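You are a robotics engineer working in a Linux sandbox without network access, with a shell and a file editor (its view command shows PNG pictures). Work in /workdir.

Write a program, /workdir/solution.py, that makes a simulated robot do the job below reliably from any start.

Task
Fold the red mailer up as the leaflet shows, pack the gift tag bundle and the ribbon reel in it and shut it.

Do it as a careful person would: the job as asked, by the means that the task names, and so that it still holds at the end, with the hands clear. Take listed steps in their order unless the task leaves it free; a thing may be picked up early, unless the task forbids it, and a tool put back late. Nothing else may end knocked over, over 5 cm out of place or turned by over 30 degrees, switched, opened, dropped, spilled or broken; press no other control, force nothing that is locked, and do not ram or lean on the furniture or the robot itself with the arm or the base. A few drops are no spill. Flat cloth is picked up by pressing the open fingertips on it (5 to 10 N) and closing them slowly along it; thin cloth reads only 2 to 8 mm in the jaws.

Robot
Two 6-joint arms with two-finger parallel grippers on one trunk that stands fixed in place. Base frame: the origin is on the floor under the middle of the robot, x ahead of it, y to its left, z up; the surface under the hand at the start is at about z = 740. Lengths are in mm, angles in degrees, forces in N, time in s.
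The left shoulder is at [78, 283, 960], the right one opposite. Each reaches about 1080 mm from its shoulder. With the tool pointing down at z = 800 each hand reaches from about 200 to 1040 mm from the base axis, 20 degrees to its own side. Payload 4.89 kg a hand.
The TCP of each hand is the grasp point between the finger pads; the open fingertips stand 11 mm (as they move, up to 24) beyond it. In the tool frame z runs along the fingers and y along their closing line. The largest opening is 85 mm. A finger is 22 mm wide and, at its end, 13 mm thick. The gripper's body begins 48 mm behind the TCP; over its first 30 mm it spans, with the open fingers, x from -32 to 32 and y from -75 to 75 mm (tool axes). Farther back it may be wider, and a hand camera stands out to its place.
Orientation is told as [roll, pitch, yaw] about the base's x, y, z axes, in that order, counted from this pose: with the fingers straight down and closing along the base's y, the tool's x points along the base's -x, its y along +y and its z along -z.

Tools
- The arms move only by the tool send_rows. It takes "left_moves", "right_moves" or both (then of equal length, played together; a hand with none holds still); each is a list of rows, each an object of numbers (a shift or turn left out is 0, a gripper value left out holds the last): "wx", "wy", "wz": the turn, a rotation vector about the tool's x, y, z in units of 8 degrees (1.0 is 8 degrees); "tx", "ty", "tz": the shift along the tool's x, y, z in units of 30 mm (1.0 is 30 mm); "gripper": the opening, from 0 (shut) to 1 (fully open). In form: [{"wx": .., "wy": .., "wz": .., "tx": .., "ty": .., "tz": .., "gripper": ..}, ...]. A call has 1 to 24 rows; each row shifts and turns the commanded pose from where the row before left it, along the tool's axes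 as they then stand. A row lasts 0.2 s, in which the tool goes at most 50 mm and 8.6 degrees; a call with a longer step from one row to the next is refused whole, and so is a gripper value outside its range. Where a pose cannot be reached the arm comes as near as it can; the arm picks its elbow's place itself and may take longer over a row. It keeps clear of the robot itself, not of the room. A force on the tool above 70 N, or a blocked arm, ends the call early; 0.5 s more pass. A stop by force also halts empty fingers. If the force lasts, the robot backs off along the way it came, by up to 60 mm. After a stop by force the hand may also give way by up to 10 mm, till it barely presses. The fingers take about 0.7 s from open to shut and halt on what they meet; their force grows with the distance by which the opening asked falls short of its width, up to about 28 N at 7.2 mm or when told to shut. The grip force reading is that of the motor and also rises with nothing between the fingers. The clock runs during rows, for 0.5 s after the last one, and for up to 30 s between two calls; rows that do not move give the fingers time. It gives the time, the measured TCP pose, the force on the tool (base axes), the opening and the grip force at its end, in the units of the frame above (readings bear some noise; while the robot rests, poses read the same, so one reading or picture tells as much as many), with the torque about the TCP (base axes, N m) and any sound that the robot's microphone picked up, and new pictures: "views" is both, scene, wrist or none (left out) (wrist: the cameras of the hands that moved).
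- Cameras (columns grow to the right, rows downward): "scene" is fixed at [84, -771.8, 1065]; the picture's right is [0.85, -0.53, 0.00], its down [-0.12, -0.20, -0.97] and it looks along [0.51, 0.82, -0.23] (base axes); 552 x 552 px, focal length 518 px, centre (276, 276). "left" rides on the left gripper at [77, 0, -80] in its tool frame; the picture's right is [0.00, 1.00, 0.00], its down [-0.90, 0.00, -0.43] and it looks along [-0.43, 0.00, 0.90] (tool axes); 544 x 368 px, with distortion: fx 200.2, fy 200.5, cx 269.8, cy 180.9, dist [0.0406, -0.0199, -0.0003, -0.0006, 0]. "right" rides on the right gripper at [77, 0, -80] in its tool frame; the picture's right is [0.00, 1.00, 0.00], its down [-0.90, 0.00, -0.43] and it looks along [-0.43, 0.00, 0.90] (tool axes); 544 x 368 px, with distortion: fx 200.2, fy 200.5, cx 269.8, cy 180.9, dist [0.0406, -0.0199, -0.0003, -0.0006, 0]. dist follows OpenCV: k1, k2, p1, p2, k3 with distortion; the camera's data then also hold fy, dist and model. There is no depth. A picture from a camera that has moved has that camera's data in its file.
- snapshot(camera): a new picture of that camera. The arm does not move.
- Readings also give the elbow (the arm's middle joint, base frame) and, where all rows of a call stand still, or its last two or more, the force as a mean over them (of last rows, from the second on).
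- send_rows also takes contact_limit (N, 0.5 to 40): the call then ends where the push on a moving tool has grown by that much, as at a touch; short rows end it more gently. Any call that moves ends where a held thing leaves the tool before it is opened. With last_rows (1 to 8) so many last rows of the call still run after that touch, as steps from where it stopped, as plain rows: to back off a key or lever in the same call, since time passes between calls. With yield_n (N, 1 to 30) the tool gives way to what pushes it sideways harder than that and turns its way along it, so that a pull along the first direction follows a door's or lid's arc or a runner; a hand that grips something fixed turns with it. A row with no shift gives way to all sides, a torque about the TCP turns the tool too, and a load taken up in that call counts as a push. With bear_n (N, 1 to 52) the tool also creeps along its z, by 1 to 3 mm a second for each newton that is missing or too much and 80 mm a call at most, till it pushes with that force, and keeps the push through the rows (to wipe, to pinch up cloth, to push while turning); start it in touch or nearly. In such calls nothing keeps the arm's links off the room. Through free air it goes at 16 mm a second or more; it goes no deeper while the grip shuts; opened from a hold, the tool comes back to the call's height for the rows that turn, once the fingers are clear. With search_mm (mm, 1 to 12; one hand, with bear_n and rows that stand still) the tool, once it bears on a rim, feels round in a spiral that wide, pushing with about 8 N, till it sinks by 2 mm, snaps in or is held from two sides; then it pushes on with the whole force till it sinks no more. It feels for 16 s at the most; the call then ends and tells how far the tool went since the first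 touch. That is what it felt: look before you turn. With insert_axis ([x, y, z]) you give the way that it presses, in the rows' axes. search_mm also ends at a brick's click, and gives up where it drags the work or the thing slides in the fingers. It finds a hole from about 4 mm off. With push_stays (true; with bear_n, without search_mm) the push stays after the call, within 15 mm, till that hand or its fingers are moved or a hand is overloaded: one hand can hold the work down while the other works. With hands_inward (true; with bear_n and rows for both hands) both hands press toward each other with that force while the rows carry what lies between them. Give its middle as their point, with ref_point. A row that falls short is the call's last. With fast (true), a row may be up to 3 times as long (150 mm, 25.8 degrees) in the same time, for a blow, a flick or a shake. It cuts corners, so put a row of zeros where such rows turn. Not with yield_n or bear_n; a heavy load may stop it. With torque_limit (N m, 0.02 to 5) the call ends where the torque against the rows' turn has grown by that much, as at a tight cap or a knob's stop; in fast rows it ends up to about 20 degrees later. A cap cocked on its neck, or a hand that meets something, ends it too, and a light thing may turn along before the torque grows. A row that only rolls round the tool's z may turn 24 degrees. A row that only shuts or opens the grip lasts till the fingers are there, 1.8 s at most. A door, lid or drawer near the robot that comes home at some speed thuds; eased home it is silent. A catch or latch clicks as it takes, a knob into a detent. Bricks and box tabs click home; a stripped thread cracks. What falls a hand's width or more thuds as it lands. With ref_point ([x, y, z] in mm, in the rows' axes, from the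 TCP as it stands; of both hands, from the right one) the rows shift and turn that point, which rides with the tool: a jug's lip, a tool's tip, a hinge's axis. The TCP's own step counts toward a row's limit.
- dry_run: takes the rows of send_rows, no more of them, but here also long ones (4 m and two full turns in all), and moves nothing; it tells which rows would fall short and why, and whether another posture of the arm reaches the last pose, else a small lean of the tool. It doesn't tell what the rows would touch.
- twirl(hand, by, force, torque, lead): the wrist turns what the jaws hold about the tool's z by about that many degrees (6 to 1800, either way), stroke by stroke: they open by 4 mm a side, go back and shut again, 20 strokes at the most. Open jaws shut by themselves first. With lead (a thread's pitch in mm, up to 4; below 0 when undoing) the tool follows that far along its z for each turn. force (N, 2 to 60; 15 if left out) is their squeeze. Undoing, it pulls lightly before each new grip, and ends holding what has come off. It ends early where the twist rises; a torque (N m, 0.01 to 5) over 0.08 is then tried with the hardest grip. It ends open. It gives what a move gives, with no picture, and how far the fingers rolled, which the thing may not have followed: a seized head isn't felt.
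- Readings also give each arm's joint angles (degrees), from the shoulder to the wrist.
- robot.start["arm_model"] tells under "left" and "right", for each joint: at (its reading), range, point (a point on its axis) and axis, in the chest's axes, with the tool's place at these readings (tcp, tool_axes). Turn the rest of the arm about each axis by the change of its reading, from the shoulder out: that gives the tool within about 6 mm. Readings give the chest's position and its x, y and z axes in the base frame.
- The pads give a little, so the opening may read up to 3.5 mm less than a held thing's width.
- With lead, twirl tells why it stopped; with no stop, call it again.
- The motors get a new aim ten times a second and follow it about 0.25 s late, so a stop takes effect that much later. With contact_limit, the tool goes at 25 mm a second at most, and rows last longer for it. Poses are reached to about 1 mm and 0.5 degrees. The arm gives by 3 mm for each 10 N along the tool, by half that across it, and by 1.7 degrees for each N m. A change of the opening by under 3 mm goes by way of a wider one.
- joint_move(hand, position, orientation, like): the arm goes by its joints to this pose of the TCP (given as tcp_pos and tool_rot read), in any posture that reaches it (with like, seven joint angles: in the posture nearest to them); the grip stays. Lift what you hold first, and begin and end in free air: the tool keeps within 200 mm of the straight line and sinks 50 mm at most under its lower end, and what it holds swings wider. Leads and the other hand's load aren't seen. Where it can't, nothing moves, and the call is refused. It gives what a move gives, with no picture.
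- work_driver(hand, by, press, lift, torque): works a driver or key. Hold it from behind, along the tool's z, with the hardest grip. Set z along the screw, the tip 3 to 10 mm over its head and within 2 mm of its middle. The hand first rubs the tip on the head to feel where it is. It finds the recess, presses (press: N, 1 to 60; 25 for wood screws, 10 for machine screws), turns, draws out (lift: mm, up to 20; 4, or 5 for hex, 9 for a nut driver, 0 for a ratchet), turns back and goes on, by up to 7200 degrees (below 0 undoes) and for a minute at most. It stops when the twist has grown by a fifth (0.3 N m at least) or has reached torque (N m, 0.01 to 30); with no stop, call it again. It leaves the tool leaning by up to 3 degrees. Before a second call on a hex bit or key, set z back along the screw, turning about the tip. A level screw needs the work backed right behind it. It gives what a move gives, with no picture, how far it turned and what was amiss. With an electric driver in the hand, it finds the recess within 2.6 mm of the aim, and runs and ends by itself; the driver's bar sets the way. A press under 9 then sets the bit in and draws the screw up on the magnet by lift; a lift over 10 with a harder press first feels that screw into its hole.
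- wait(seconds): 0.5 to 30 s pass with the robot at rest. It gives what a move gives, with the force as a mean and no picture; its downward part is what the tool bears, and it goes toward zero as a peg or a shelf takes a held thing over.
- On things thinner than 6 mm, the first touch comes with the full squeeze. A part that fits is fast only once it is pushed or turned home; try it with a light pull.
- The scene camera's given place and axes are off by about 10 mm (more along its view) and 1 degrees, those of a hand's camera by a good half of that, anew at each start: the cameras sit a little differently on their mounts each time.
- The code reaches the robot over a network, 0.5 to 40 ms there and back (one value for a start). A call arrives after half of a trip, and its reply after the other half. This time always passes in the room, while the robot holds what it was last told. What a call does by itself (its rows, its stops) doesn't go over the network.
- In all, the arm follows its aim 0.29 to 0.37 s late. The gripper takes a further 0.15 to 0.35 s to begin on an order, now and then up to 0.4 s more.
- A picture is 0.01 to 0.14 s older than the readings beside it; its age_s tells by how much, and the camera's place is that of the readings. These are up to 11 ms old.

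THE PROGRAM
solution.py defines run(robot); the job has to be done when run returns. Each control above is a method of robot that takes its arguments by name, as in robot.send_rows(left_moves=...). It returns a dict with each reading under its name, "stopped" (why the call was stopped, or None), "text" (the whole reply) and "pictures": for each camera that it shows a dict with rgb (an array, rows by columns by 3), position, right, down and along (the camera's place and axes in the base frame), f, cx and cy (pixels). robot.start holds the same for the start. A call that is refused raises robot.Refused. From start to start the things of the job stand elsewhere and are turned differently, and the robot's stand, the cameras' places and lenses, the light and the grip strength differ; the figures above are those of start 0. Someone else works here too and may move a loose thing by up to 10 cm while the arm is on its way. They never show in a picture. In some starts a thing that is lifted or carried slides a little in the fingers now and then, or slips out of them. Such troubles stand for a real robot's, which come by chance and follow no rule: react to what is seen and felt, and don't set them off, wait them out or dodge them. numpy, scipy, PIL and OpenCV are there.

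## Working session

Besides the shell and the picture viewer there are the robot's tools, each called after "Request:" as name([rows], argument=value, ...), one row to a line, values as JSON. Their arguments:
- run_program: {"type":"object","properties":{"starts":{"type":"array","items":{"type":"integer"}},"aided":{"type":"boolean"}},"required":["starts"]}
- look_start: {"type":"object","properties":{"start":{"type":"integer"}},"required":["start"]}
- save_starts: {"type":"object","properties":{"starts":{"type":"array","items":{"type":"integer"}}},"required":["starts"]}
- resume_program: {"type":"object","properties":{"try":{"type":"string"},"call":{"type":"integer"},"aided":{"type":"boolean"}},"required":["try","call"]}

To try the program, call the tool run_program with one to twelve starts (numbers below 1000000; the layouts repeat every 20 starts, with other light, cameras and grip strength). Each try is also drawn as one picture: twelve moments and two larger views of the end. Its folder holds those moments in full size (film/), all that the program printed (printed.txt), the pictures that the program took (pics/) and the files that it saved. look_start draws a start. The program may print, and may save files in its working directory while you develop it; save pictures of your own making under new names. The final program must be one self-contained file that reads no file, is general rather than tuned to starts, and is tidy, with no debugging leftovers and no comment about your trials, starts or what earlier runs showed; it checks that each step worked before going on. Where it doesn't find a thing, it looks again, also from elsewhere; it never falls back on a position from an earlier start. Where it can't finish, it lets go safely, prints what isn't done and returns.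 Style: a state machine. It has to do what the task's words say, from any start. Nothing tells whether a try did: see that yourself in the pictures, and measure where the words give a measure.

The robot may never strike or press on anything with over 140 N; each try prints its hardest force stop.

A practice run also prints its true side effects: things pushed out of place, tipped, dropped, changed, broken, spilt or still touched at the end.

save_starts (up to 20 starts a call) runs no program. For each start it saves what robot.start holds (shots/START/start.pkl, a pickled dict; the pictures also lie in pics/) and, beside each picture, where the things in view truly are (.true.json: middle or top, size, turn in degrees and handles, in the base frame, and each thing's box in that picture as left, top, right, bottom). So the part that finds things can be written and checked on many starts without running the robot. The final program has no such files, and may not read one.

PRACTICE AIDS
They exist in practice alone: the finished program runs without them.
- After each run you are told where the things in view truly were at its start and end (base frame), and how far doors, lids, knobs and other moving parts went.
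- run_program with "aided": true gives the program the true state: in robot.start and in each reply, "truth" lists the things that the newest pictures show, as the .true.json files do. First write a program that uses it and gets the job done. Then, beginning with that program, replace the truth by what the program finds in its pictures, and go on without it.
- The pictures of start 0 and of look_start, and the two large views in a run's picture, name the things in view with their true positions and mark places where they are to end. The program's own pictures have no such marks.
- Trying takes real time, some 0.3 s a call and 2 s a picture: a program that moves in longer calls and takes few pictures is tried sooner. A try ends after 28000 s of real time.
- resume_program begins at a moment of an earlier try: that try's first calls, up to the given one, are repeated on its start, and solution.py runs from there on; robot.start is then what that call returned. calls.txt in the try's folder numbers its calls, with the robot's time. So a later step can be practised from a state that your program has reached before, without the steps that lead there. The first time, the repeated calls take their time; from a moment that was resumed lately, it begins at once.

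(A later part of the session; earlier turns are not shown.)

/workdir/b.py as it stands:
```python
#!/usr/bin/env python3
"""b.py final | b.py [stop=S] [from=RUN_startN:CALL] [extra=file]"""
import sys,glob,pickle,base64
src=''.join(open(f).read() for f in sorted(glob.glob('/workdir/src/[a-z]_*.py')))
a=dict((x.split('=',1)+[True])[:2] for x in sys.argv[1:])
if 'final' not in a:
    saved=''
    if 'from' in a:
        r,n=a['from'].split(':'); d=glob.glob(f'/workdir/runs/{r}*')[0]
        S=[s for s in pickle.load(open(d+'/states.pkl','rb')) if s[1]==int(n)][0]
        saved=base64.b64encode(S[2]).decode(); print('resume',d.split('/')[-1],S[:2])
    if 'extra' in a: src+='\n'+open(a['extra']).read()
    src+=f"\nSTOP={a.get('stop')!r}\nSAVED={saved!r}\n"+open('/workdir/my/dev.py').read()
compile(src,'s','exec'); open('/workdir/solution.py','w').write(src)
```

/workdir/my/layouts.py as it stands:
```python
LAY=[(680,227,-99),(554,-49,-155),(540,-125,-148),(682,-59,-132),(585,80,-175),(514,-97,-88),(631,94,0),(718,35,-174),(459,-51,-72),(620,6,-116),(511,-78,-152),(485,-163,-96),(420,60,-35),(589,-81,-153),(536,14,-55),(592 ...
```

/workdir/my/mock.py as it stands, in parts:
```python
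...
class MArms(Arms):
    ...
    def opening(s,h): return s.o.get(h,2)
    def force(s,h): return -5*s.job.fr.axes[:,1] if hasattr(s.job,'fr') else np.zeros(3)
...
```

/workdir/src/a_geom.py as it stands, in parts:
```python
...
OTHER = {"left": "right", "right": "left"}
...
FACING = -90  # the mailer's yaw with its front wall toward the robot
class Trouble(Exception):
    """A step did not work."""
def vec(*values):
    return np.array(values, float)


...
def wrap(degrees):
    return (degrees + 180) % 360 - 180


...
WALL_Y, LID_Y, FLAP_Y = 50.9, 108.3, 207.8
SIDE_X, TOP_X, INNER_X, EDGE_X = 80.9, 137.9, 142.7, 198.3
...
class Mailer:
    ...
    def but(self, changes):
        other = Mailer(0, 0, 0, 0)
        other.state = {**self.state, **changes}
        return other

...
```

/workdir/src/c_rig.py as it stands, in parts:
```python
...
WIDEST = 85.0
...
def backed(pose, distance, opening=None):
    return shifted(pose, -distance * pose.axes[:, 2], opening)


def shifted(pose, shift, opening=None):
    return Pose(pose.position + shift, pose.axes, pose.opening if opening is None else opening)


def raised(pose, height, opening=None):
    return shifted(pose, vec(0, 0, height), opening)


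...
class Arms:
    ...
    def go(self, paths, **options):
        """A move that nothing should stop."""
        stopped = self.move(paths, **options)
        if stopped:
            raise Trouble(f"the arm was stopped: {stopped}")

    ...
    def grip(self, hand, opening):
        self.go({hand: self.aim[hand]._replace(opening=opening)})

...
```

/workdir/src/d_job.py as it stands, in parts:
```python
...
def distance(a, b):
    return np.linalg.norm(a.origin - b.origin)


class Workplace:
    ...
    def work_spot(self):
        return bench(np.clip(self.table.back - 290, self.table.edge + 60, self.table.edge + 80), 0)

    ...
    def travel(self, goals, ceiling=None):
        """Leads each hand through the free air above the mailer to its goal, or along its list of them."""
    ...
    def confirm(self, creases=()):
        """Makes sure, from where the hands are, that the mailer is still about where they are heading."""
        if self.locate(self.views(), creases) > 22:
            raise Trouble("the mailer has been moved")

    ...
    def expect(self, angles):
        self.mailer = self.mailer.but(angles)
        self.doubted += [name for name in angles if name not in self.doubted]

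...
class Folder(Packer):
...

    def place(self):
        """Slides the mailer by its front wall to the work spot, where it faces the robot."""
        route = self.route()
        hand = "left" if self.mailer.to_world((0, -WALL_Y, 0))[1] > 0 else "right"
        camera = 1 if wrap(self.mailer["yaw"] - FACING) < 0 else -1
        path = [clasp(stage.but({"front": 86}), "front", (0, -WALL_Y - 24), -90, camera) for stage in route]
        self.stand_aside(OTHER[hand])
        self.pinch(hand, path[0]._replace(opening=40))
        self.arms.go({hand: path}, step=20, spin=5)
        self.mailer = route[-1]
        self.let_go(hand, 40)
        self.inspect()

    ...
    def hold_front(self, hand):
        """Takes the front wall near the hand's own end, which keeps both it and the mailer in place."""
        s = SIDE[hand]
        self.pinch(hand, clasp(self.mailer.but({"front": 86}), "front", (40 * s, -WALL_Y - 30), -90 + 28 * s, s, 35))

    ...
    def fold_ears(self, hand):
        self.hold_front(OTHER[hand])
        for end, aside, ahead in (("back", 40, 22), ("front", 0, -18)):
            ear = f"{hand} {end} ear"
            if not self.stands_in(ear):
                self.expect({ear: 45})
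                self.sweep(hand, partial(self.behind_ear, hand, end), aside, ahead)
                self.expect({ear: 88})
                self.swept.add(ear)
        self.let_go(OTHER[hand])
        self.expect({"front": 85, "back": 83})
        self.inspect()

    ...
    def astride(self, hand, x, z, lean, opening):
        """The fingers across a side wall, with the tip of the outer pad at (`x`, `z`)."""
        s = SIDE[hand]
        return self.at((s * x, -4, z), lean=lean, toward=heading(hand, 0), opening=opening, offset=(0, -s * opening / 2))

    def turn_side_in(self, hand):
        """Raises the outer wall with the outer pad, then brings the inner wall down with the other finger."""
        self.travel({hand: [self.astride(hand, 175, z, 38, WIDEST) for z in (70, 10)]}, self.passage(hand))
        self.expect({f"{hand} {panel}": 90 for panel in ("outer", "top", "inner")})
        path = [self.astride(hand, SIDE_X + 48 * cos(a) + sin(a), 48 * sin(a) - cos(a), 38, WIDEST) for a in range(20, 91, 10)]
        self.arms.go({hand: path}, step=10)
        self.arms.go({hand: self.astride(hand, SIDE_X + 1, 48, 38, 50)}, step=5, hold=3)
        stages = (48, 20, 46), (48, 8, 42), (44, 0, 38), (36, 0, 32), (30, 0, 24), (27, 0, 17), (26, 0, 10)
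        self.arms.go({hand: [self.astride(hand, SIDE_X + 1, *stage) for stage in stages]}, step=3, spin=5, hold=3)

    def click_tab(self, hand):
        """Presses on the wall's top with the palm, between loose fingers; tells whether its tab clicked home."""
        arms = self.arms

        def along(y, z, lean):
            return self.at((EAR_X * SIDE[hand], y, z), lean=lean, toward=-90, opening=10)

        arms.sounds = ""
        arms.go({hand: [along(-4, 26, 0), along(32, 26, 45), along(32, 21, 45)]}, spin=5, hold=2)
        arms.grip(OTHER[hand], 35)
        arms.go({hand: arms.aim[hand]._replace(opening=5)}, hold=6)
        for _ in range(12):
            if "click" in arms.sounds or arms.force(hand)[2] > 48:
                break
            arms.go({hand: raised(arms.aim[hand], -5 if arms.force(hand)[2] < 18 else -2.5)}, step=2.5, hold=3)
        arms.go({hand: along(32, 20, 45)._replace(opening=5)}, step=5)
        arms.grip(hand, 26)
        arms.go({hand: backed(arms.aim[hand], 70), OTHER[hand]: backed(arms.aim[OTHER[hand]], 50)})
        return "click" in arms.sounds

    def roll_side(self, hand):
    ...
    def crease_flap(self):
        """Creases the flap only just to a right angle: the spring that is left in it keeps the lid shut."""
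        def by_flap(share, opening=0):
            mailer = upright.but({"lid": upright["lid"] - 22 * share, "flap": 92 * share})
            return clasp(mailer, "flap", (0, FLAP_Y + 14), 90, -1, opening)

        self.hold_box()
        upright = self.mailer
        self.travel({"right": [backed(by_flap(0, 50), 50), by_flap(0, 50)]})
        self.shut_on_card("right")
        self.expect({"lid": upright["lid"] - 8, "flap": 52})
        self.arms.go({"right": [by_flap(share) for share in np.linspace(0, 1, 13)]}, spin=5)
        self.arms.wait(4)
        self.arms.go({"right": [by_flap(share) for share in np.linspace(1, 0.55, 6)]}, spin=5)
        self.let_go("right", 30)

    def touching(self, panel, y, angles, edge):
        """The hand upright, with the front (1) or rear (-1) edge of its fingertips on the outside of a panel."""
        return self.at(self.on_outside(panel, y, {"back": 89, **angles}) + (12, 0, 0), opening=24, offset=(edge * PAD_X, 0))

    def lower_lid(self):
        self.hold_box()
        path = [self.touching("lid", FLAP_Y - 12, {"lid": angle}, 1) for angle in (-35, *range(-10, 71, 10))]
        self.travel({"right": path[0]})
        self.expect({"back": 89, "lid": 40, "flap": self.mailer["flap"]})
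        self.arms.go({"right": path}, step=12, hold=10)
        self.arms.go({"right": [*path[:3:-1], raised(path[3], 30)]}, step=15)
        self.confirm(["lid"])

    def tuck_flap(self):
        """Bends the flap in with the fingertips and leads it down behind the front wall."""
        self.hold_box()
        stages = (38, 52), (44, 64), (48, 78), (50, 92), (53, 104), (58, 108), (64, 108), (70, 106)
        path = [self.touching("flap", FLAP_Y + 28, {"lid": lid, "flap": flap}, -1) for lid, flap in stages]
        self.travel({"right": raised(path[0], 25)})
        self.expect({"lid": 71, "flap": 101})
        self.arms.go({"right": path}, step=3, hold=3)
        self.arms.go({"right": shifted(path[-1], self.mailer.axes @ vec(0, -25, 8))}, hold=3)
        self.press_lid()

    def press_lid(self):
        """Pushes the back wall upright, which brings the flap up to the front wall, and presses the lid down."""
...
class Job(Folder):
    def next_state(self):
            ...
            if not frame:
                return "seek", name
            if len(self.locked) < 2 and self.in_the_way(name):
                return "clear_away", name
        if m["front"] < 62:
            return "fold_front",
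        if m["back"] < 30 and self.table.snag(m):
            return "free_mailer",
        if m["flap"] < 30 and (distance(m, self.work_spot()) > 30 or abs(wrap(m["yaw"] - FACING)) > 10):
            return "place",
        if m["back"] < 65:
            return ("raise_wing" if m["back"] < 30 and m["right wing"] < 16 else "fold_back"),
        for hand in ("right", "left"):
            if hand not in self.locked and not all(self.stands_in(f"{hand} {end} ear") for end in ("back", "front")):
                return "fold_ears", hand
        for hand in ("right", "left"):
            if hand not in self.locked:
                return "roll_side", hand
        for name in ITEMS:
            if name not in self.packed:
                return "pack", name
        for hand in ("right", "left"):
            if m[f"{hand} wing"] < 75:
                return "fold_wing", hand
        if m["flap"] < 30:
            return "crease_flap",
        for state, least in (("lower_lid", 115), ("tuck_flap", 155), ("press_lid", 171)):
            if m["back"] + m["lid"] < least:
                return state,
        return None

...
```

```bash
cd /workdir; ./L 057_start64 304 342; echo; ./L 057_start66 300 340 | grep -A60 "== crease_flap"
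```

```text
#305 690s travel<approach L(-100,3,87.2)o55
   locate #307 moved 1.6 share 0.97 0.00 err(1.0,0.6,0.0) lid:6/1 LFE:79/89 RBE:84/89
#308 692s approach<hold_box L(-86,-2,61.5)o55
#309 694s press<hold_box L(-86,-1,55.2)o57 F(-0.2,-1.5,16.4) BUN[481, 15, 750, 180, 0]
#310 697s travel<crease_flap R(-0,59,172.1)o50
#311 699s grip<shut_on_card R(-1,59,168.6)o2 flap=2
#312 704s crease_flap R(-2,79,157.3)o2 F(-2.3,-3.4,0.9) flap=84 lid=-12 M[486, 0, 741, -90, 0] BUN[484, 12, 750, -180, 0] REEL[508, -36, 752, -80, 0]
#313 705s crease_flap R(-2,81,156.0)o2 F(-1.9,-2.8,0.5) flap=88
#314 710s wait<crease_flap L(-88,-3,54.4)o57 F(1.9,0.9,20.6) R(-1,80,155.9)o2 F(-2.3,-2.5,0.0)
#315 712s crease_flap R(-1,68,165.2)o2 F(-2.8,-1.6,-0.6) flap=48 lid=-4 BUN[484, 12, 750, 180, 0]
#316 714s grip<let_go R(-1,67,168.3)o30 F(-0.7,-0.5,-1.8) lid=-1
#317 715s let_go<crease_flap R(-2,36,207.3)o30
== lower_lid at call 317
#318 719s travel<lower_lid R(12,113,130.7)o24
#319 725s lower_lid R(9,-22,89.5)o24 lid=68 back=92
#320 727s lower_lid R(9,-21,89.5)o24
#321 731s lower_lid R(9,49,174.7)o24 lid=38
   locate #323 moved 3.7 share 0.99 0.00 err(1.1,-0.9,-0.3) flap:52/47 LFE:79/89 RBE:84/89
== tuck_flap at call 323
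#324 734s travel<tuck_flap R(12,-49,162.4)o24
#325 740s tuck_flap R(13,-52,98.7)o24 F(-1.2,-3.1,1.3) flap=83 lid=62 back=86
#326 743s tuck_flap R(12,-58,68.0)o24 F(0.9,-3.1,1.8) flap=76 lid=82 back=83 front=91 LT=90 BUN[485, 11, 750, -179, 0]
#327 744s tuck_flap R(13,-81,75.7)o24 flap=58 lid=71
#328 747s travel<press_lid R(11,82,51.5)o24 F(-0.3,0.5,4.6) flap=68 lid=-112
#329 748s press_lid<tuck_flap R(11,79,50.6)o24 F(0.6,1.2,2.2) STOP lid=-116 back=90
#330 751s press_lid<tuck_flap R(10,-28,109.7)o36
#331 754s press_lid<tuck_flap R(10,-28,62.2)o36
#332 756s feel<press_lid R(10,-28,55.6)o36
#333 776s wait<press_lid L(-90,-3,53.8)o57 F(-0.3,0.6,21.5) R(10,-28,55.7)o36
#334 779s press_lid<tuck_flap R(10,-28,110.1)o36
#335 785s wait<press_lid L(-90,-3,53.7)o57 F(-0.3,0.5,21.4) R(10,-28,110.0)o36
#336 786s ease_off<travel L(-90,-3,54.1)o55 STOP:stopped in row 3 (left hand): the held thing left the tool; the commanded pose is now the measured one
#337 787s ease_off<travel L(-90,-4,65.5)o55
#338 790s travel<inspect L(-119,87,129.4)o85 R(125,-1,130.8)o86 lid=-68
   locate #340 moved 3.7 share 0.98 0.02 err(0.6,0.8,0.1) front:86/91 LFE:79/90 RBE:84/89
== lower_lid at call 340
#341 794s travel<approach L(-99,2,87.4)o55
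   locate #343 moved 0.1 share 0.98 0.02 err(0.7,0.8,0.2) front:86/91 LFE:79/90 RBE:84/89
```

```bash
cd /workdir; for s in 61 62 63 64 66 67 69 90 92 94 98; do echo "-- $s"; grep -E "crease_flap|tuck_flap|lower_lid" runs/057_start$s/log.txt | grep -E "^#" | grep -E "flap=|lid=" | sed -E 's/^#([0-9]+) [0-9]+s /\1 /' | cut -c1-140 | head -9; done | head -120
```

```text
-- 61
336 crease_flap R(1,87,154.3)o2 F(2.1,-0.5,3.3) flap=89 lid=-19
337 crease_flap R(0,88,153.3)o2 F(2.1,0.4,4.4) flap=93 LBE=90
339 crease_flap R(2,77,165.9)o2 F(-0.3,2.9,7.3) flap=52 lid=-10
343 lower_lid R(11,-19,91.7)o25 lid=66 back=91
345 lower_lid R(12,48,175.4)o25 lid=37
349 tuck_flap R(13,-54,98.5)o25 F(0.7,-2.7,2.0) flap=96 lid=52
350 tuck_flap R(13,-57,64.7)o25 F(-0.1,-2.9,1.3) flap=107 lid=73 M[440, 4, 741, -90, 0] REEL[459, -39, 751, 85, 0]
351 tuck_flap R(13,-83,71.8)o25 flap=102
353 press_lid<tuck_flap R(14,62,48.3)o24 F(-0.4,4.1,-0.4) lid=71 M[438, 4, 741, -91, 0] REEL[456, -40, 751, 84, 0]
-- 62
312 crease_flap R(1,88,153.7)o2 F(1.6,-0.3,3.3) lid=-20 flap=90 M[491, 0, 741, -89, 0] BUN[492, 12, 750, 180, 0] REEL[512, -43, 751, 83, 0]
313 crease_flap R(1,89,152.8)o2 F(2.3,-1.1,2.9) flap=93
315 crease_flap R(1,78,165.1)o2 F(2.7,2.2,4.2) lid=-11 flap=52
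319 lower_lid R(12,-20,90.5)o24 lid=67 back=92 LT=87
321 lower_lid R(12,47,175.8)o24 lid=38
325 tuck_flap R(11,-54,99.3)o24 F(-0.9,-1.9,0.9) lid=52 flap=93
326 tuck_flap R(11,-57,65.7)o24 F(-0.1,-1.9,0.7) lid=74 flap=100 back=88
327 tuck_flap R(9,-82,72.5)o24 flap=98
329 press_lid<tuck_flap R(14,62,45.7)o24 F(-0.9,2.3,-0.6) lid=72 back=91
-- 63
305 crease_flap R(-2,88,155.3)o2 F(0.6,-2.4,-0.2) lid=-19 flap=88 M[544, 2, 742, -90, 1] BUN[549, 14, 751, -177, 1] REEL[568, -35, 753, -170
306 crease_flap R(-2,89,154.3)o2 F(1.6,-0.8,0.4) flap=92
308 crease_flap R(-1,78,165.7)o2 F(1.6,-0.8,-0.1) lid=-10 flap=51
312 lower_lid R(13,-18,91.8)o25 back=91 lid=66
314 lower_lid R(12,51,176.2)o25 F(0.1,1.1,-0.7) lid=37
318 tuck_flap R(12,-54,98.9)o25 F(-0.4,-1.9,1.3) lid=53 flap=94
319 tuck_flap R(13,-58,65.2)o25 F(-0.3,-1.9,0.6) lid=73 flap=103
320 tuck_flap R(13,-82,73.5)o25 flap=99
322 press_lid<tuck_flap R(11,62,46.3)o25 F(0.8,4.9,-0.7) lid=71
-- 64
312 crease_flap R(-2,79,157.3)o2 F(-2.3,-3.4,0.9) flap=84 lid=-12 M[486, 0, 741, -90, 0] BUN[484, 12, 750, -180, 0] REEL[508, -36, 752, -80,
313 crease_flap R(-2,81,156.0)o2 F(-1.9,-2.8,0.5) flap=88
315 crease_flap R(-1,68,165.2)o2 F(-2.8,-1.6,-0.6) flap=48 lid=-4 BUN[484, 12, 750, 180, 0]
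319 lower_lid R(9,-22,89.5)o24 lid=68 back=92
321 lower_lid R(9,49,174.7)o24 lid=38
325 tuck_flap R(13,-52,98.7)o24 F(-1.2,-3.1,1.3) flap=83 lid=62 back=86
326 tuck_flap R(12,-58,68.0)o24 F(0.9,-3.1,1.8) flap=76 lid=82 back=83 front=91 LT=90 BUN[485, 11, 750, -179, 0]
327 tuck_flap R(13,-81,75.7)o24 flap=58 lid=71
329 press_lid<tuck_flap R(11,79,50.6)o24 F(0.6,1.2,2.2) STOP lid=-116 back=90
-- 66
306 crease_flap R(0,87,154.2)o2 F(-3.4,-1.1,-0.1) flap=88 lid=-18 REEL[553, -70, 751, -9, 0]
307 crease_flap R(0,88,153.0)o2 F(-0.8,-1.1,2.1) flap=92
309 crease_flap R(-1,78,164.6)o2 F(0.6,1.0,4.9) flap=51 lid=-10
313 lower_lid R(12,-17,90.1)o24 lid=67 back=91
315 lower_lid R(12,50,175.0)o24 lid=38 M[533, -27, 741, -92, 0]
319 tuck_flap R(13,-54,99.2)o24 F(-0.9,-2.2,1.2) flap=93 lid=52
320 tuck_flap R(13,-58,65.7)o24 F(-0.0,-1.7,1.1) flap=101 lid=72 BUN[537, -14, 750, 178, 0]
321 tuck_flap R(14,-82,72.1)o24 flap=100
323 press_lid<tuck_flap R(9,62,46.3)o24 F(0.8,3.0,-0.4) lid=71
-- 67
307 crease_flap R(1,88,153.7)o2 F(-2.9,-1.7,0.7) flap=88 lid=-19 REEL[614, -44, 751, -170, 0]
308 crease_flap R(1,89,152.4)o2 F(0.0,0.1,2.8) flap=92
310 crease_flap R(1,78,164.6)o2 F(1.6,1.4,3.7) flap=52 lid=-10 LBE=90
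314 lower_lid R(12,-19,91.5)o24 lid=67 back=91
316 lower_lid R(11,49,175.1)o24 lid=37
320 tuck_flap R(13,-54,101.0)o24 F(-0.9,-1.8,0.8) flap=93 lid=51 M[594, -3, 741, -91, 0] BUN[600, 6, 750, 0, 0]
321 tuck_flap R(12,-58,66.0)o24 F(0.4,-2.0,0.7) flap=107 lid=71
322 tuck_flap R(12,-82,74.1)o24 flap=100
326 press_lid<tuck_flap R(13,-25,64.5)o36 flap=94 lid=85
-- 69
302 crease_flap R(-1,89,154.7)o2 F(0.6,-2.5,1.0) lid=-19 flap=89
303 crease_flap R(-1,90,153.3)o2 F(1.0,-1.0,0.9) flap=93
305 crease_flap R(1,78,164.7)o2 F(1.3,0.5,1.8) lid=-10 flap=52
309 lower_lid R(11,-21,91.2)o24 back=92 lid=67
311 lower_lid R(12,48,175.4)o24 lid=38
315 tuck_flap R(10,-55,99.9)o24 F(0.5,-2.2,2.2) lid=51 flap=93 BUN[539, 13, 750, 177, 0]
316 tuck_flap R(10,-58,65.7)o24 F(0.0,-1.8,0.7) lid=70 flap=106
317 tuck_flap R(9,-83,73.4)o24 LBE=90 flap=101
321 press_lid<tuck_flap R(9,-26,63.3)o36 lid=86 flap=93
-- 90
310 crease_flap R(1,86,155.8)o2 F(2.0,-1.6,0.8) flap=87 lid=-18
311 crease_flap R(0,87,154.0)o2 F(2.5,-1.3,1.9) flap=91
313 crease_flap R(-1,76,165.6)o2 F(3.5,0.4,1.9) flap=50 lid=-9
317 lower_lid R(10,-20,87.5)o24 lid=69 back=91
319 lower_lid R(10,47,172.4)o24 F(-1.1,-0.3,-0.7) lid=39
323 tuck_flap R(12,-53,98.0)o24 F(1.6,-1.8,1.0) flap=98 lid=53
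324 tuck_flap R(12,-58,67.0)o25 F(-0.1,-2.1,1.1) flap=105 lid=71 BUN[390, 14, 750, 175, 0]
325 tuck_flap R(11,-82,75.5)o25 flap=101
329 press_lid<tuck_flap R(10,-26,62.8)o36 flap=93 lid=86
-- 92
344 crease_flap R(1,73,157.8)o2 F(2.1,-1.4,5.0) flap=87 lid=-11 back=84 REEL[398, -36, 751, -28, 0]
345 crease_flap R(2,75,156.8)o2 F(0.8,-0.8,4.3) flap=91
347 crease_flap R(1,64,167.4)o2 F(0.9,-0.4,6.0) flap=50 lid=-3
351 lower_lid R(12,-19,92.0)o24 lid=66 back=91
353 lower_lid R(11,50,175.4)o24 lid=37
357 tuck_flap R(14,-54,99.3)o24 F(-0.2,-2.2,1.5) flap=94 lid=51
358 tuck_flap R(14,-58,65.1)o24 F(0.0,-1.9,0.5) flap=105 lid=71 BUN[381, 18, 750, -1, 0]
359 tuck_flap R(12,-83,72.3)o24 flap=101
363 press_lid<tuck_flap R(10,-26,62.3)o36 flap=92 lid=86 RW=93
-- 94
297 crease_flap R(-1,87,154.4)o2 F(1.3,-0.5,1.5) lid=-19 flap=88 REEL[511, -45, 751, -10, 0]
298 crease_flap R(-0,90,152.4)o2 F(1.4,-0.2,2.2) flap=92
300 crease_flap R(-1,79,165.1)o2 F(2.9,1.9,5.5) LBE=90 lid=-11 flap=52
304 lower_lid R(11,-17,92.0)o24 LW=89 back=92 lid=66
306 lower_lid R(9,48,174.5)o24 lid=37
310 tuck_flap R(11,-54,100.6)o24 F(0.3,-2.9,2.1) lid=52 flap=94
311 tuck_flap R(13,-58,66.9)o24 F(0.4,-2.4,0.9) lid=71 flap=106
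312 tuck_flap R(11,-81,72.9)o24 flap=101
316 press_lid<tuck_flap R(9,-25,63.5)o36 lid=86 flap=93
-- 98
288 crease_flap R(-1,89,154.3)o2 F(-1.1,-2.1,0.4) lid=-19 flap=88 M[440, 5, 741, -87, 0] REEL[466, -33, 751, 98, 0]
289 crease_flap R(-1,89,153.4)o2 F(-0.4,-2.8,0.1) flap=92
291 crease_flap R(0,79,165.2)o2 F(0.1,0.3,2.3) lid=-10 flap=52
295 lower_lid R(12,-19,90.1)o24 lid=67 back=91
297 lower_lid R(12,49,174.7)o24 lid=38
301 tuck_flap R(12,-54,100.2)o24 F(0.8,-2.2,1.7) lid=52 flap=93
302 tuck_flap R(12,-58,66.0)o24 F(0.3,-2.0,0.6) lid=72 flap=104
303 tuck_flap R(12,-82,73.9)o24 flap=100
307 press_lid<tuck_flap R(11,-26,63.2)o36 lid=86 flap=93
```

```bash
cd /workdir; cat my/t9.py; grep -h "table" runs/057*/log.txt | cut -c1-90; grep -h "   table" runs/05[0-6]*/log.txt | cut -c1-70 | sort | uniq | head -40
```

```text
exec(open('/workdir/my/mod.py').read()); exec(open('my/mock.py').read())
for n in map(int,sys.argv[1:]): mock(n)
   table 346.0 [[831.0, -196.0], [722.0, 208.0]] err(0.0,0.7,-0.2)  {'left': array([ 4. , 
   table 394.0 [[890.0, -292.0], [816.0, 120.0]] err(0.4,0.2,0.1)  {'left': array([-6.2,  
   table 442.0 [[940.0, -240.0], [935.0, 164.0]] err(-0.2,0.8,0.2)  {'left': array([ 1.3, 
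   table 394.0 [[887.0, -124.0], [857.0, 288.0]] err(-1.0,0.8,0.3)  {'left': array([-4.3, 
   table 442.0 [[923.0, -140.0], [907.0, 224.0]] err(-0.1,-0.1,0.3)  {'left': array([ 1.4,
   table 494.0 [[897.0, -420.0], [940.0, -12.0]] err(-0.1,0.7,0.6)  {'left': array([ 4.8, 
   table 294.0 [[790.0, -240.0], [752.0, 176.0]] err(0.1,0.5,-0.2)  {'left': array([ 6.8, 
   table 442.0 [[890.0, -116.0], [907.0, 296.0]] err(0.4,-0.5,0.0)  {'left': array([-1.7, 
   table 294.0 [[777.0, -292.0], [760.0, 120.0]] err(0.8,0.3,0.2)  {'left': array([ -1.4, 
   table 294.0 [[762.0, -260.0], [762.0, 160.0]] err(0.6,0.1,0.2)  {'left': array([ 3. ,  
   table 394.0 [[881.0, -244.0], [798.0, 160.0]] err(-0.6,0.4,0.1)  {'left': array([-0.4, 
   table 342.0 [[729.0, 20.0], [730.0, 436.0]] err(-0.2,0.2,0.6)  {'left': array([-2.3, -5
```

```bash
cd /workdir; ./L 057_start92 186 217 | cut -c1-170; echo; ./L 057_start68 128 182 | cut -c1-150 | grep -E "click|turn_side"
```

```text
#186 451s pry<raise_panel L(-214,-29,21.8)o0 RT=88
#187 454s feel<pry L(-214,-27,-0.3)o0 STOP
#188 456s pry<raise_panel L(-209,-28,-0.3)o0 F(-2.0,0.4,0.1)
#189 457s pry<raise_panel L(-209,-28,-0.2)o0 F(-6.2,0.7,0.2) M[379, 0, 741, -91, 0]
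#190 459s pry<raise_panel L(-212,-28,-0.4)o0
#191 462s pry<raise_panel L(-195,-29,35.4)o0 F(-1.9,-0.3,1.2) LT=14 LI=29
#192 463s pry<raise_panel L(-212,-28,16.5)o0 LT=0 LI=10
#193 468s raise_panel<crease_inner L(-113,-30,8.4)o0 F(-0.5,0.5,1.3) LT=16 LI=156
#194 470s raise_panel<crease_inner L(-113,-30,8.7)o0
#195 472s crease_inner<roll_side L(-183,-29,74.9)o0 LT=4 LI=87
#196 476s travel<lift_outer L(-140,-12,28.5)o36
#197 478s grip<shut_on_card L(-140,-12,27.2)o2 LI=91
#198 483s lift_outer<roll_side L(-129,-13,51.2)o2 F(1.8,-0.8,-0.5) LO=22 LI=82 M[380, 2, 742, -92, 0]
#199 484s grip<let_go L(-130,-10,52.2)o30
#200 485s let_go<lift_outer L(-115,-11,94.7)o30
#201 488s travel<turn_side_in L(-143,-4,34.4)o85 LO=20
#202 492s turn_side_in<roll_side L(-49,-4,77.7)o85 LO=88
#203 494s turn_side_in<roll_side L(-63,-3,65.8)o50
#204 499s turn_side_in<roll_side L(-67,-3,41.2)o57 F(17.5,-2.9,18.7) LO=77 LT=-0 LI=115 M[380, 4, 741, -91, 0]
#205 502s click_tab<roll_side L(-67,17,37.2)o57 F(18.2,-18.4,29.4) back=85 M[384, 6, 741, -92, 0]
#206 506s grip<click_tab R(38,-56,31.0)o35 LFE=90 M[389, 9, 741, -91, 0]
#207 508s click_tab<roll_side L(-66,17,36.1)o57 F(7.4,-6.8,27.5)
#208 509s click_tab<roll_side L(-66,17,35.7)o57 F(5.5,-7.8,29.6) LI=117
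#209 511s click_tab<roll_side L(-65,16,34.7)o57 F(5.2,-7.8,34.4) LBE=90 LO=79 LT=-2 LFE=92
#210 512s click_tab<roll_side L(-65,16,33.4)o58 F(7.0,-4.8,37.6) LI=120 M[391, 10, 741, -91, 0]
#211 514s click_tab<roll_side L(-64,17,32.3)o58 F(8.2,-5.5,43.3)
#212 515s click_tab<roll_side L(-64,17,31.1)o58 F(8.7,-4.4,49.3) back=87 LBE=92 LO=81 LFE=93
#213 516s click_tab<roll_side L(-64,16,31.3)o58 F(7.4,-3.4,17.6) LT=-4 LI=123 M[393, 12, 741, -90, 0]
#214 518s grip<click_tab L(-64,16,31.4)o58 LBE=90 LFE=90
#215 519s click_tab<roll_side L(-58,20,74.9)o57 F(31.4,3.1,0.3) R(57,-44,74.4)o34 F(-30.8,-1.5,-0.5) LFE=88 M[353, 12, 780, -81, 6]
#216 521s travel<inspect L(-58,29,254.5)o85 R(43,-71,251.4)o85 F(0.2,-0.3,1.3) STOP:stopped in row 9 (left hand): the force on the tool passed its limit at 84 N (the read
!! roll_side left: the arm was stopped: stopped in row 9 (left hand): the force on the tool passed its limit at 84 N (the readings are from after the stop); the commanded
== recover at call 216
#217 525s travel<overview L(-99,123,330.8)o85 R(258,-6,329.4)o85 [heard: thud] back=90 LO=44 LI=88 M[408, 53, 741, -71, 0]

#168 412s travel<turn_side_in R(141,-3,36.3)o85 RO=23
#169 415s turn_side_in<roll_side R(50,-3,75.5)o85 F(1.1,0.3,-1.0) RO=87
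#170 417s turn_side_in<roll_side R(62,-4,64.0)o50
#171 423s turn_side_in<roll_side R(76,-4,29.2)o12 F(-0.2,-1.0,7.5) RI=122 RT=46 RO=90 RFE=90
#172 425s click_tab<roll_side R(75,16,26.7)o14 F(2.9,0.5,0.9) STOP:stopped in row 9 (right hand): the held thing left the tool; the commanded pose is 
#173 427s click_tab<roll_side R(77,22,24.2)o9 F(-1.0,-3.9,8.3) back=75 RI=124 RT=52 front=84 M[388, -1, 741, -88, 0]
#174 429s grip<click_tab L(-41,-55,32.3)o35
#175 431s click_tab<roll_side R(78,21,23.8)o7 F(-0.9,-1.2,5.2) RT=56 M[391, 0, 741, -89, 0]
#176 433s click_tab<roll_side R(79,22,19.5)o7 F(-1.8,0.2,10.0) RI=122
#177 435s click_tab<roll_side R(77,22,18.3)o9 F(-0.1,-0.2,21.1) back=78
#178 437s click_tab<roll_side R(77,22,18.2)o9 F(0.2,-1.1,24.5) RI=120
#179 438s click_tab<roll_side R(78,21,18.1)o8 F(1.8,1.5,30.7) RT=58
#180 440s click_tab<roll_side R(78,22,17.5)o8 F(2.6,1.9,38.0) back=79 RT=60
#181 441s click_tab<roll_side R(79,21,16.5)o7 F(3.1,2.5,44.2) RI=117 RT=62
#182 443s click_tab<roll_side R(79,20,14.5)o7 F(3.3,1.2,51.3) RI=113 RT=66
```

```bash
cd /workdir; for s in 61 63 66 69 90 94; do echo "-- $s"; awk '/== roll_side right/{f=1} /== roll_side left/{f=0} f' runs/057_start$s/log.txt | grep -E "click_tab" | sed -E 's/^#([0-9]+) [0-9]+s [a-z_<]+ //' | sed -E 's/ (M|BUN|REEL)\[[^]]*\]//g' | cut -c1-110 | head -13 | tail -12; done
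```

```text
-- 61
R(76,14,25.1)o12 F(0.4,1.5,1.0) STOP:stopped in row 4 (right hand): the held thing left the tool; the commande
R(76,20,26.9)o12 STOP:stopped in row 5 (right hand): the held thing left the tool; the commanded pose is now t
R(77,23,22.6)o11 F(0.6,-1.7,5.1) RT=46
L(-37,-56,32.6)o35 RT=48
R(78,23,21.7)o7 RT=53 RI=126
R(78,23,18.9)o7 F(0.6,-0.1,6.4)
R(78,22,17.6)o6 F(3.7,0.3,17.2) back=80
R(79,22,16.3)o6 F(1.3,-1.7,29.1) RT=62 RI=118
R(79,22,15.3)o6 F(3.0,-0.2,36.4) RT=68 RI=112 RFE=90
R(79,22,14.1)o6 F(1.2,1.2,40.0) back=82 RT=78 RI=102
R(79,21,12.9)o7 F(1.6,-0.8,46.2) RT=87 RI=93
R(79,20,12.5)o7 F(1.4,0.9,52.0) [heard: click] RT=89 RI=91
-- 63
R(76,23,28.4)o12 STOP:stopped in row 7 (right hand): the held thing left the tool; the commanded pose is now t
R(77,24,22.1)o11 F(-0.4,-3.1,3.8) RT=46
L(-40,-54,33.3)o35 back=79
R(78,25,21.2)o7 F(0.7,-0.1,2.3) RT=51 RBE=90
R(77,24,18.4)o8 F(0.4,0.1,5.4)
R(78,25,17.1)o7 F(1.5,3.4,15.6) RI=125 RT=53
R(78,23,15.9)o7 F(3.6,2.2,25.1) RI=122 RT=57 back=80
R(78,24,15.5)o7 F(3.7,-0.4,28.6) RI=115 RT=64
R(79,24,14.2)o7 F(2.6,-2.0,32.2) RI=104 RT=77
R(79,23,13.1)o7 F(2.5,2.5,38.3) RI=97 RT=84 back=82
R(79,23,12.8)o8 F(1.1,1.3,44.0) RI=93 RT=87
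R(79,23,12.4)o8 F(0.1,1.7,48.9) [heard: click] RI=91 RT=89
-- 66
R(77,31,21.5)o10 F(-1.9,-1.1,1.9) RT=47
L(-42,-54,32.7)o35
R(78,32,20.5)o6 RT=54 RI=126
R(78,32,19.7)o6 F(0.3,-0.4,6.7)
R(78,31,17.7)o6 F(-0.3,1.1,17.1)
R(78,31,16.9)o6 F(1.8,0.2,27.0) back=81 RT=58 RI=122
R(79,30,16.1)o6 F(2.7,0.5,31.0) RT=66 RI=114
R(79,29,15.3)o6 F(1.1,-0.8,36.6) RT=71 RI=109
R(79,30,14.1)o6 F(2.5,1.1,40.8) back=82 RT=84 RI=96
R(79,30,13.6)o6 F(0.9,0.4,45.7) [heard: click] RT=88 RI=93
R(79,29,20.2)o6
R(78,30,20.8)o26 RT=86
-- 69
R(76,11,26.1)o11 F(0.2,1.3,0.0) STOP:stopped in row 5 (right hand): the held thing left the tool; the commande
R(77,26,21.5)o10 F(-2.0,-0.9,0.3) RT=47 front=85
L(-41,-54,31.9)o35
R(79,26,21.2)o6 RT=53
R(79,26,21.0)o6 F(0.9,0.1,9.0) back=80
R(79,26,20.9)o6 F(2.2,-0.6,20.6) RI=125 RT=54
R(79,26,20.6)o6 F(3.1,-1.7,26.7)
R(79,26,20.4)o6 F(3.4,-1.9,30.6)
R(79,25,16.7)o6 F(3.0,-2.4,32.9) RI=120 RT=60
R(79,24,15.8)o6 F(2.1,-2.3,36.7) RI=114 RT=66 back=81
R(79,23,13.4)o6 F(1.5,-1.2,41.2) RI=96 RT=84
R(79,23,13.2)o6 F(1.8,0.2,45.8) [heard: click] RI=92 RT=88 back=83
-- 90
R(76,15,26.4)o12 F(1.5,0.8,0.1) STOP:stopped in row 8 (right hand): the held thing left the tool; the commande
R(77,21,25.6)o11 F(-0.7,-2.6,7.9) STOP:stopped in row 6 (right hand): the held thing left the tool; the comman
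R(77,21,24.1)o10
L(-38,-55,30.5)o35
R(78,22,23.7)o6 RT=54
R(78,21,20.9)o6 F(0.1,1.1,5.8) back=80
R(78,21,18.2)o6 F(2.9,-2.3,12.6)
R(79,21,16.8)o6 F(3.2,-1.7,24.1) RT=57 RI=122
R(78,21,15.7)o6 F(3.5,-0.5,30.6) RT=66 RI=114
R(79,21,14.6)o6 F(3.3,0.7,37.8) back=82 RT=72 RI=108
R(79,20,13.6)o6 F(2.4,-1.8,41.1) RT=85 RI=95
R(79,20,13.0)o6 F(1.0,0.9,48.0) [heard: click] RT=88 RI=92
-- 94
R(77,25,22.7)o10 F(-4.1,-2.5,3.8) RT=47 back=78
L(-39,-54,30.9)o35
R(78,24,22.0)o7 F(0.2,0.1,1.6) RT=53 back=79
R(78,23,20.1)o6 F(1.0,0.7,4.9) RI=125
R(78,24,17.9)o7 F(1.0,0.0,14.8)
R(79,22,17.3)o6 F(1.6,-1.6,26.2) RT=57 RI=123
R(79,22,16.1)o6 F(1.9,-1.1,31.3) RT=65 RI=115 back=81
R(79,22,15.2)o6 F(2.2,-0.5,36.8) RT=70 RI=110
R(79,22,14.1)o7 F(4.6,-2.8,44.0) RT=84 RI=96
R(79,22,13.6)o7 F(2.8,-1.9,46.4) [heard: click] RT=88 RI=93 back=83
R(79,22,20.6)o7
R(78,22,21.1)o26 RT=86 lid=0
```

```bash
cd /workdir; for s in 68 66 61; do echo "-- $s"; awk '/== fold_back/{f=1} /== roll_side right/{f=0} f' runs/057_start$s/log.txt | grep -E "back=|fold_back" | sed -E 's/ (M|BUN|REEL)\[[^]]*\]//g' | cut -c1-150 | head -22; done
```

```text
-- 68
== fold_back at call 83
#84 161s travel<fold_back L(-158,0,9.0)o60
#85 163s press<fold_back L(-158,1,3.6)o61 F(0.6,-1.9,21.9)
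#89 168s lift_lid<fold_back R(93,165,26.3)o46
#91 175s lift_lid<fold_back R(91,100,106.3)o2 F(-2.1,1.0,0.1) back=54
#92 177s lift_lid<fold_back R(90,125,92.5)o2 F(-1.5,-2.0,-0.7) LI=2 LO=-2 lid=2 back=38
#94 182s lift_lid<fold_back R(151,157,29.6)o0 back=30 RW=28
#95 187s fold_back R(64,42,75.0)o0 F(2.6,0.9,1.2) back=106
#96 189s fold_back R(67,2,46.1)o0 F(2.5,5.1,6.3) LBE=-6 lid=10 back=146 front=80 RBE=-6 RW=15
#97 215s wait<fold_back L(-158,2,3.6)o62 F(0.5,-2.6,30.5) R(67,0,43.9)o0 F(3.2,2.0,2.8) LBE=-18 lid=5 back=148 front=78 RBE=-18
#98 218s fold_back R(161,99,64.8)o0 LBE=-7 back=89 RBE=-7 RW=23
#99 223s travel<fold_back R(14,-95,36.6)o0 lid=2
#100 225s fold_back R(17,-29,23.1)o0 F(-0.5,-5.4,4.0) LFE=-8 front=147 RFE=-8
#101 246s wait<fold_back L(-159,1,3.5)o62 F(0.3,-1.4,29.9) R(17,-28,22.6)o0 F(-0.0,-3.7,2.7) LFE=-16 RFE=-16
#102 247s fold_back R(17,-88,42.2)o0 LFE=-5 front=88 RFE=-5
#114 272s sweep<fold_ears R(73,17,17.6)o0 back=83 RBE=123
#115 274s sweep<fold_ears R(54,26,18.1)o0 back=80 RBE=152
#133 326s sweep<fold_ears L(-77,16,19.0)o0 LBE=113 back=76
#134 327s sweep<fold_ears L(-59,25,18.3)o0 LBE=144 back=73
-- 66
== fold_back at call 71
#72 136s travel<fold_back L(-160,-1,7.9)o60
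#73 138s press<fold_back L(-160,-0,3.9)o62 F(-0.2,-2.0,23.8)
#77 144s lift_lid<fold_back R(92,165,27.3)o46
#79 150s lift_lid<fold_back R(90,101,107.8)o2 F(-2.7,-0.2,-1.0) lid=3 back=52 LO=-3 LI=2
#80 152s lift_lid<fold_back R(90,125,92.2)o2 F(-1.2,-1.0,-0.2) back=37 LO=-1
#82 156s lift_lid<fold_back R(154,159,32.2)o0 RW=28 back=29
#83 162s fold_back R(66,44,75.7)o0 F(1.2,0.7,0.1) lid=4 back=105
#84 164s fold_back R(68,3,46.1)o0 F(2.1,3.9,4.1) lid=9 RW=20 front=81 back=144 LBE=-5 RBE=-5
#85 189s wait<fold_back L(-161,0,3.8)o62 F(1.4,-2.9,30.8) R(68,2,44.9)o0 F(3.1,1.5,2.6) lid=5 back=147 LBE=-13 RBE=-13
#86 193s fold_back R(161,99,66.4)o0 RW=24 back=88 LBE=-1 RBE=-1
#87 197s travel<fold_back R(19,-94,34.8)o0 lid=2
#88 200s fold_back R(13,-27,25.7)o0 F(-0.7,-4.4,2.5) LFE=-9 front=146 RFE=-9
#89 220s wait<fold_back L(-161,-1,3.5)o62 F(1.1,-2.3,30.3) R(13,-26,25.5)o0 F(-0.4,-1.7,2.0) LFE=-13 RFE=-13
#90 222s fold_back R(14,-84,46.5)o0 LFE=-7 front=87 RFE=-7
#102 246s sweep<fold_ears R(77,18,19.7)o0 F(-0.5,0.7,-1.0) back=81 RBE=116
#103 248s sweep<fold_ears R(56,27,19.7)o0 back=78 RBE=149
#121 299s sweep<fold_ears L(-74,18,17.8)o0 back=81 LBE=120
#122 300s sweep<fold_ears L(-55,26,17.7)o0 F(-1.1,0.7,0.2) back=79 LBE=151
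-- 61
== fold_back at call 103
#104 198s travel<fold_back L(-158,-0,10.0)o60
#105 201s press<fold_back L(-158,1,3.3)o64 F(0.2,-2.3,23.2)
#109 206s lift_lid<fold_back R(94,165,26.5)o46
#111 213s lift_lid<fold_back R(91,101,107.5)o2 F(-2.0,0.1,-0.3) lid=4 back=50 LI=2
#112 215s lift_lid<fold_back R(91,125,91.5)o2 lid=3 back=37
#114 220s lift_lid<fold_back R(158,156,31.2)o0 RW=29 back=29
#115 225s fold_back R(70,42,74.5)o0 back=106
#116 227s fold_back R(70,2,45.6)o0 F(1.8,4.9,4.3) RW=25 back=145 RBE=-5 LBE=-5 front=80
#117 253s wait<fold_back L(-158,0,3.4)o65 F(0.5,-3.0,30.8) R(70,1,44.4)o0 F(2.7,1.6,2.9) back=147 RBE=-13 LBE=-13 front=77
#118 256s fold_back R(163,100,67.1)o0 RW=27 back=88 RBE=-1 LBE=-1
#119 261s travel<fold_back R(20,-95,37.3)o0
#120 263s fold_back R(17,-29,23.4)o0 F(0.1,-5.9,4.3) LFE=-8 front=147 RFE=-9
#121 284s wait<fold_back L(-158,0,3.3)o65 F(0.4,-1.6,30.3) R(17,-28,22.6)o0 F(-0.1,-3.2,2.4) LFE=-15 RFE=-15
#122 285s fold_back R(17,-87,43.9)o0 F(0.6,-1.1,-0.4) LFE=-5 front=88 RFE=-5
#133 304s travel<sweep R(112,85,12.4)o0 back=86
#134 310s sweep<fold_ears R(76,20,18.5)o0 lid=1 back=81 RBE=118
#135 311s sweep<fold_ears R(57,30,17.7)o0 back=77 RBE=153
#153 363s sweep<fold_ears L(-76,18,18.9)o0 back=80 LBE=119
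#154 365s sweep<fold_ears L(-56,28,19.0)o0 back=77 LBE=151
```

```bash
cd /workdir; cp -r src my/src_057; python3 - <<'E'
p='src/d_job.py'; s=open(p).read()
def rep(a,b):
    global s
    assert s.count(a)==1,(s.count(a),a); s=s.replace(a,b)
rep("np.clip(self.table.back - 290, self.table.edge + 60, self.table.edge + 80)","np.clip(self.table.back - 295, self.table.edge + 50, self.table.edge + 120)")
rep("""        if m["flap"] < 30 and (distance(m, self.work_spot()) > 30 or abs(wrap(m["yaw"] - FACING)) > 10):
""","""        if m["flap"] < 30 and self.astray():
""")
rep('''    def place(self):
''','''    def astray(self):
        m, spot = self.mailer, self.work_spot()
        return distance(m, spot) > 30 or m["x"] < spot["x"] - 18 or abs(wrap(m["yaw"] - FACING)) > 10

    def place(self):
''')
rep('''        self.arms.go({hand: self.astride(hand, SIDE_X + 1, 48, 38, 50)}, step=5, hold=3)
        stages = (48, 20, 46), (48, 8, 42), (44, 0, 38), (36, 0, 32), (30, 0, 24), (27, 0, 17), (26, 0, 10)
        self.arms.go({hand: [self.astride(hand, SIDE_X + 1, *stage) for stage in stages]}, step=3, spin=5, hold=3)
''','''        self.arms.go({hand: [self.astride(hand, SIDE_X + 1, 48, 38, opening) for opening in (68, 51, 36)]}, step=4, hold=3)
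        stages = (48, 20, 36), (48, 8, 36), (44, 0, 36), (36, 0, 32), (30, 0, 24), (27, 0, 17), (26, 0, 10)
        self.arms.go({hand: [self.astride(hand, SIDE_X + 1, *stage) for stage in stages]}, step=3, spin=5, hold=3)
        if self.arms.opening(hand) > 22:
            raise Trouble("the inner wall has not come down")
''')
rep('''        for _ in range(12):
            if "click" in arms.sounds or arms.force(hand)[2] > 48:
                break
            arms.go({hand: raised(arms.aim[hand], -5 if arms.force(hand)[2] < 18 else -2.5)}, step=2.5, hold=3)
        arms.go({hand: along(32, 20, 45)._replace(opening=5)}, step=5)
        arms.grip(hand, 26)
        arms.go({hand: backed(arms.aim[hand], 70), OTHER[hand]: backed(arms.aim[OTHER[hand]], 50)})
        return "click" in arms.sounds
''','''        for _ in range(15):
            push = arms.force(hand)[2]
            if "click" in arms.sounds or push > 58:
                break
            arms.go({hand: raised(arms.aim[hand], -5 if push < 12 else -2.5)}, step=2.5, hold=3)
        clicked, eased = "click" in arms.sounds, along(32, 20, 45)._replace(opening=5)
        arms.go({hand: eased}, step=5)
        arms.grip(hand, 26 if clicked else WIDEST)
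        away = backed(arms.aim[hand], 70) if clicked else raised(arms.aim[hand], 90)
        arms.go({hand: away, OTHER[hand]: backed(arms.aim[OTHER[hand]], 50)})
        return clicked

    def right_back(self):
        """Tips the back wall upright by the flap, so that its ears sink out of the side walls' way."""
        behind, ahead = (self.touching("flap", FLAP_Y + 30, {"back": back, "lid": lid}, 1) for back, lid in ((64, 0), (92, 5)))
        self.travel({"right": behind})
        self.expect({"back": 87, "lid": 2})
        self.arms.go({"right": ahead}, step=15, hold=8)
        self.arms.go({"right": behind}, step=15)
''')
rep('''        self.hold_front(OTHER[hand])
        if self.mailer[f"{hand} outer"] < 18:
''','''        self.hold_front(OTHER[hand])
        if not self.locked:
            self.right_back()
        if self.mailer[f"{hand} outer"] < 18:
''')
rep('''        """Creases the flap only just to a right angle: the spring that is left in it keeps the lid shut."""
        def by_flap(share, opening=0):
            mailer = upright.but({"lid": upright["lid"] - 22 * share, "flap": 92 * share})
''','''        """Creases the flap only a little past a right angle: the spring that is left in it keeps the lid shut."""
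        def by_flap(share, opening=0):
            mailer = upright.but({"lid": upright["lid"] - 30 * share, "flap": 102 * share})
''')
rep('''self.expect({"lid": upright["lid"] - 8, "flap": 52})''','''self.expect({"lid": upright["lid"] - 12, "flap": 57})''')
rep('''for angle in (-35, *range(-10, 71, 10))]''','''for angle in (-42, *range(-10, 71, 10))]''')
rep('''        stages = (38, 52), (44, 64), (48, 78), (50, 92), (53, 104), (58, 108), (64, 108), (70, 106)
        path = [self.touching("flap", FLAP_Y + 28, {"lid": lid, "flap": flap}, -1) for lid, flap in stages]
        self.travel({"right": raised(path[0], 25)})
        self.expect({"lid": 71, "flap": 101})
        self.arms.go({"right": path}, step=3, hold=3)
        self.arms.go({"right": shifted(path[-1], self.mailer.axes @ vec(0, -25, 8))}, hold=3)
        self.press_lid()
''','''        stages = (36, 56, 37), (42, 72, 37), (46, 86, 37), (49, 100, 37), (52, 110, 36), (57, 112, 35), (63, 111, 33), (70, 106, 29)
        path = [self.touching("flap", FLAP_Y + out, {"lid": lid, "flap": flap}, -1) for lid, flap, out in stages]
        self.travel({"right": raised(path[0], 25)})
        self.expect({"lid": 71, "flap": 101})
        self.arms.go({"right": path}, step=3, hold=3)
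        self.arms.go({"right": [shifted(path[-1], self.mailer.axes @ vec(0, y, z)) for y, z in ((-25, 8), (-45, 30), (-45, 110))]},
                     step=25, hold=10)
        self.confirm(["lid", "flap"])
''')
rep('''(("lower_lid", 115), ("tuck_flap", 155), ("press_lid", 171))''','''(("lower_lid", 115), ("tuck_flap", 148), ("press_lid", 171))''')
open(p,'w').write(s)
E
./b.py; cat my/mock.py | head -60
```

```text
exec(open('/workdir/my/check.py').read()); exec(open('/workdir/my/layouts.py').read())
import sys
EDGE=dict(zip(range(10),(442,346,394,442,394,294,442,494,294,446))); BACK=dict(zip(range(10),(426,378,422,490,462,434,462,414,454,442)))
EDGE.update({10:366,11:370,12:350,13:394,14:394,15:446,16:438,17:438,18:350,19:422})
class MArms(Arms):
    def __init__(s,job):
        s.job=job; s.aim={'left':Pose(vec(560,351,982),DOWN,85.),'right':Pose(vec(559,-46,1057),DOWN,85.)}; s.pressing=set(); s.sounds=''; s.laden=None
        s.q={h:ik(h,s.aim[h])[0] for h in HANDS}; s.C={h:cloud(h,s.aim[h],s.q[h]) for h in HANDS}; s.bad={}; s.o={}
    def pose(s,h): return s.aim[h]
    def opening(s,h): return s.o.get(h,2)
    def force(s,h): return -5*s.job.fr.axes[:,1] if hasattr(s.job,'fr') else np.zeros(3)
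    def sync(s,h): pass
    def wait(s,t): pass
    def feel(s,h,shift,limit=0,step=0):
        d=min(-shift[2],max(0,tip_of(s.aim[h])[2]-740)); s.move({h:raised(s.aim[h],-d)})
    def note(s,k,v,extra=''):
        f=sys._getframe(2)
        while f.f_code.co_name in('move','go','travel','grip','feel','ease_off','press'): f=f.f_back
        k=f'{s.job.st}/{f.f_code.co_name}:{k}'
        if k not in s.bad or v<s.bad[k][0]: s.bad[k]=(v,extra)
    def move(s,paths,step=45,spin=8,hold=0,**o):
        P=s.plan(paths,max(step,45),max(spin,16)); s.sounds+='click'
        for i in range(1,len(next(iter(P.values())))):
            for h in P:
                p=P[h][i]; s.aim[h]=p; q,e=ik(h,p,s.q[h]); s.q[h]=q; s.C[h]=c=cloud(h,p,q)
                if e>1: s.note(h[0]+'IK',-e)
                if margin(h,q)<8: s.note(h[0]+'lim',margin(h,q),np.round(q).astype(int).tolist())
                if min(abs(q[4]),180-abs(q[4]))<20: s.note(h[0]+'sing',min(abs(q[4]),180-abs(q[4])))
                g=leaf_gap(c,s.job.table.back)
                if g[0]<25 and abs(p.position[1])<330: s.note(h[0]+'leaf',g[0],g[1])
                low=(c[0][:,2]-c[0][:,3])[-60:].min()-740
                if low<50: s.note(h[0]+'low',low)
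                tr=(np.linalg.norm(c[0][:,:2],axis=1)-c[0][:,3]).min()
                if tr<0: s.note(h[0]+'trunk',tr)
            g=arm_gap(*s.C.values())
            if g[0]<20: s.note('ARMS',g[0],g[1])
class T: pass
class MJob(Job):
    def views(s,hands=HANDS): return [None]*len(hands)
    def locate(s,v,c=()): return 0
    def sight(s,hand,name,spot): s.travel({hand: hand_pose(spot, (0, 50, 110), opening=WIDEST)}); return spot
    def pick(s,h,name): s.arms.o={h:ITEMS[name].width for h in HANDS}; s.cur=s.items[name]; return super().pick(h,name)
    def map_table(s,v): pass
    def set_down(s,h,n,g): super().set_down(h,n,g); s.arms.o={}; s.cur=Mailer(*(tip_of(g._replace(opening=44))[:2]),740,-90)
    def push_reel(s,h): super().push_reel(h); s.cur=Mailer(*s.mailer.to_world((*REEL_PLACE,0)),-90)
    def pry(s,h,f,l,b): s.fr=f; super().pry(h,f,l,b); del s.fr; return True
    def hold_box(s):
        try: super().hold_box()
        except Trouble: pass
def mock(n,pose=None,until=None,edge=None,table=None):
    global find_item
    j=MJob.__new__(MJob); x,y,yaw=pose or LAY[n]; j.mailer=Mailer(x,y,740,yaw); j.locked=set(); j.swept=set(); j.packed=set(); j.doubted=[]; j.st='survey'
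    find_item=lambda *a: j.cur
    t=j.table=T(); t.edge=edge or EDGE[n]; t.back=t.edge+BACK.get(n,400); t.ground=Ground(*WHOLE_TABLE,4,740); X,Y,_=np.moveaxis(t.ground.points,-1,0)
    Tr=truth(n); j.items={k:Mailer(*Tr[i.title]['centre'][:2],740,FACING+(wrap(2*Tr[i.title]['yaw'])/2 if k=='bundle' else 0)) for k,i in ITEMS.items()}
    t.room=t.ground.depth((X>t.edge)&(X<t.back)&(Y>min(-360,j.items['reel']['y']-30))&(Y<max(390,j.items['bundle']['y']+50)))
    t.snag=lambda m: None
    if table: j.table=table
    j.arms=MArms(j); j.overview(); frame=bench(*j.mailer.to_world((0,50,0))[:2])
    for x,y,camera,lean in ((125,-10,-90,10),(110,-20,-10,0)): j.arms.go({hand: hand_pose(frame,(x*s,y,160),heading(hand,camera),lean,90,WIDEST) for hand,s in SIDE.items()})
```

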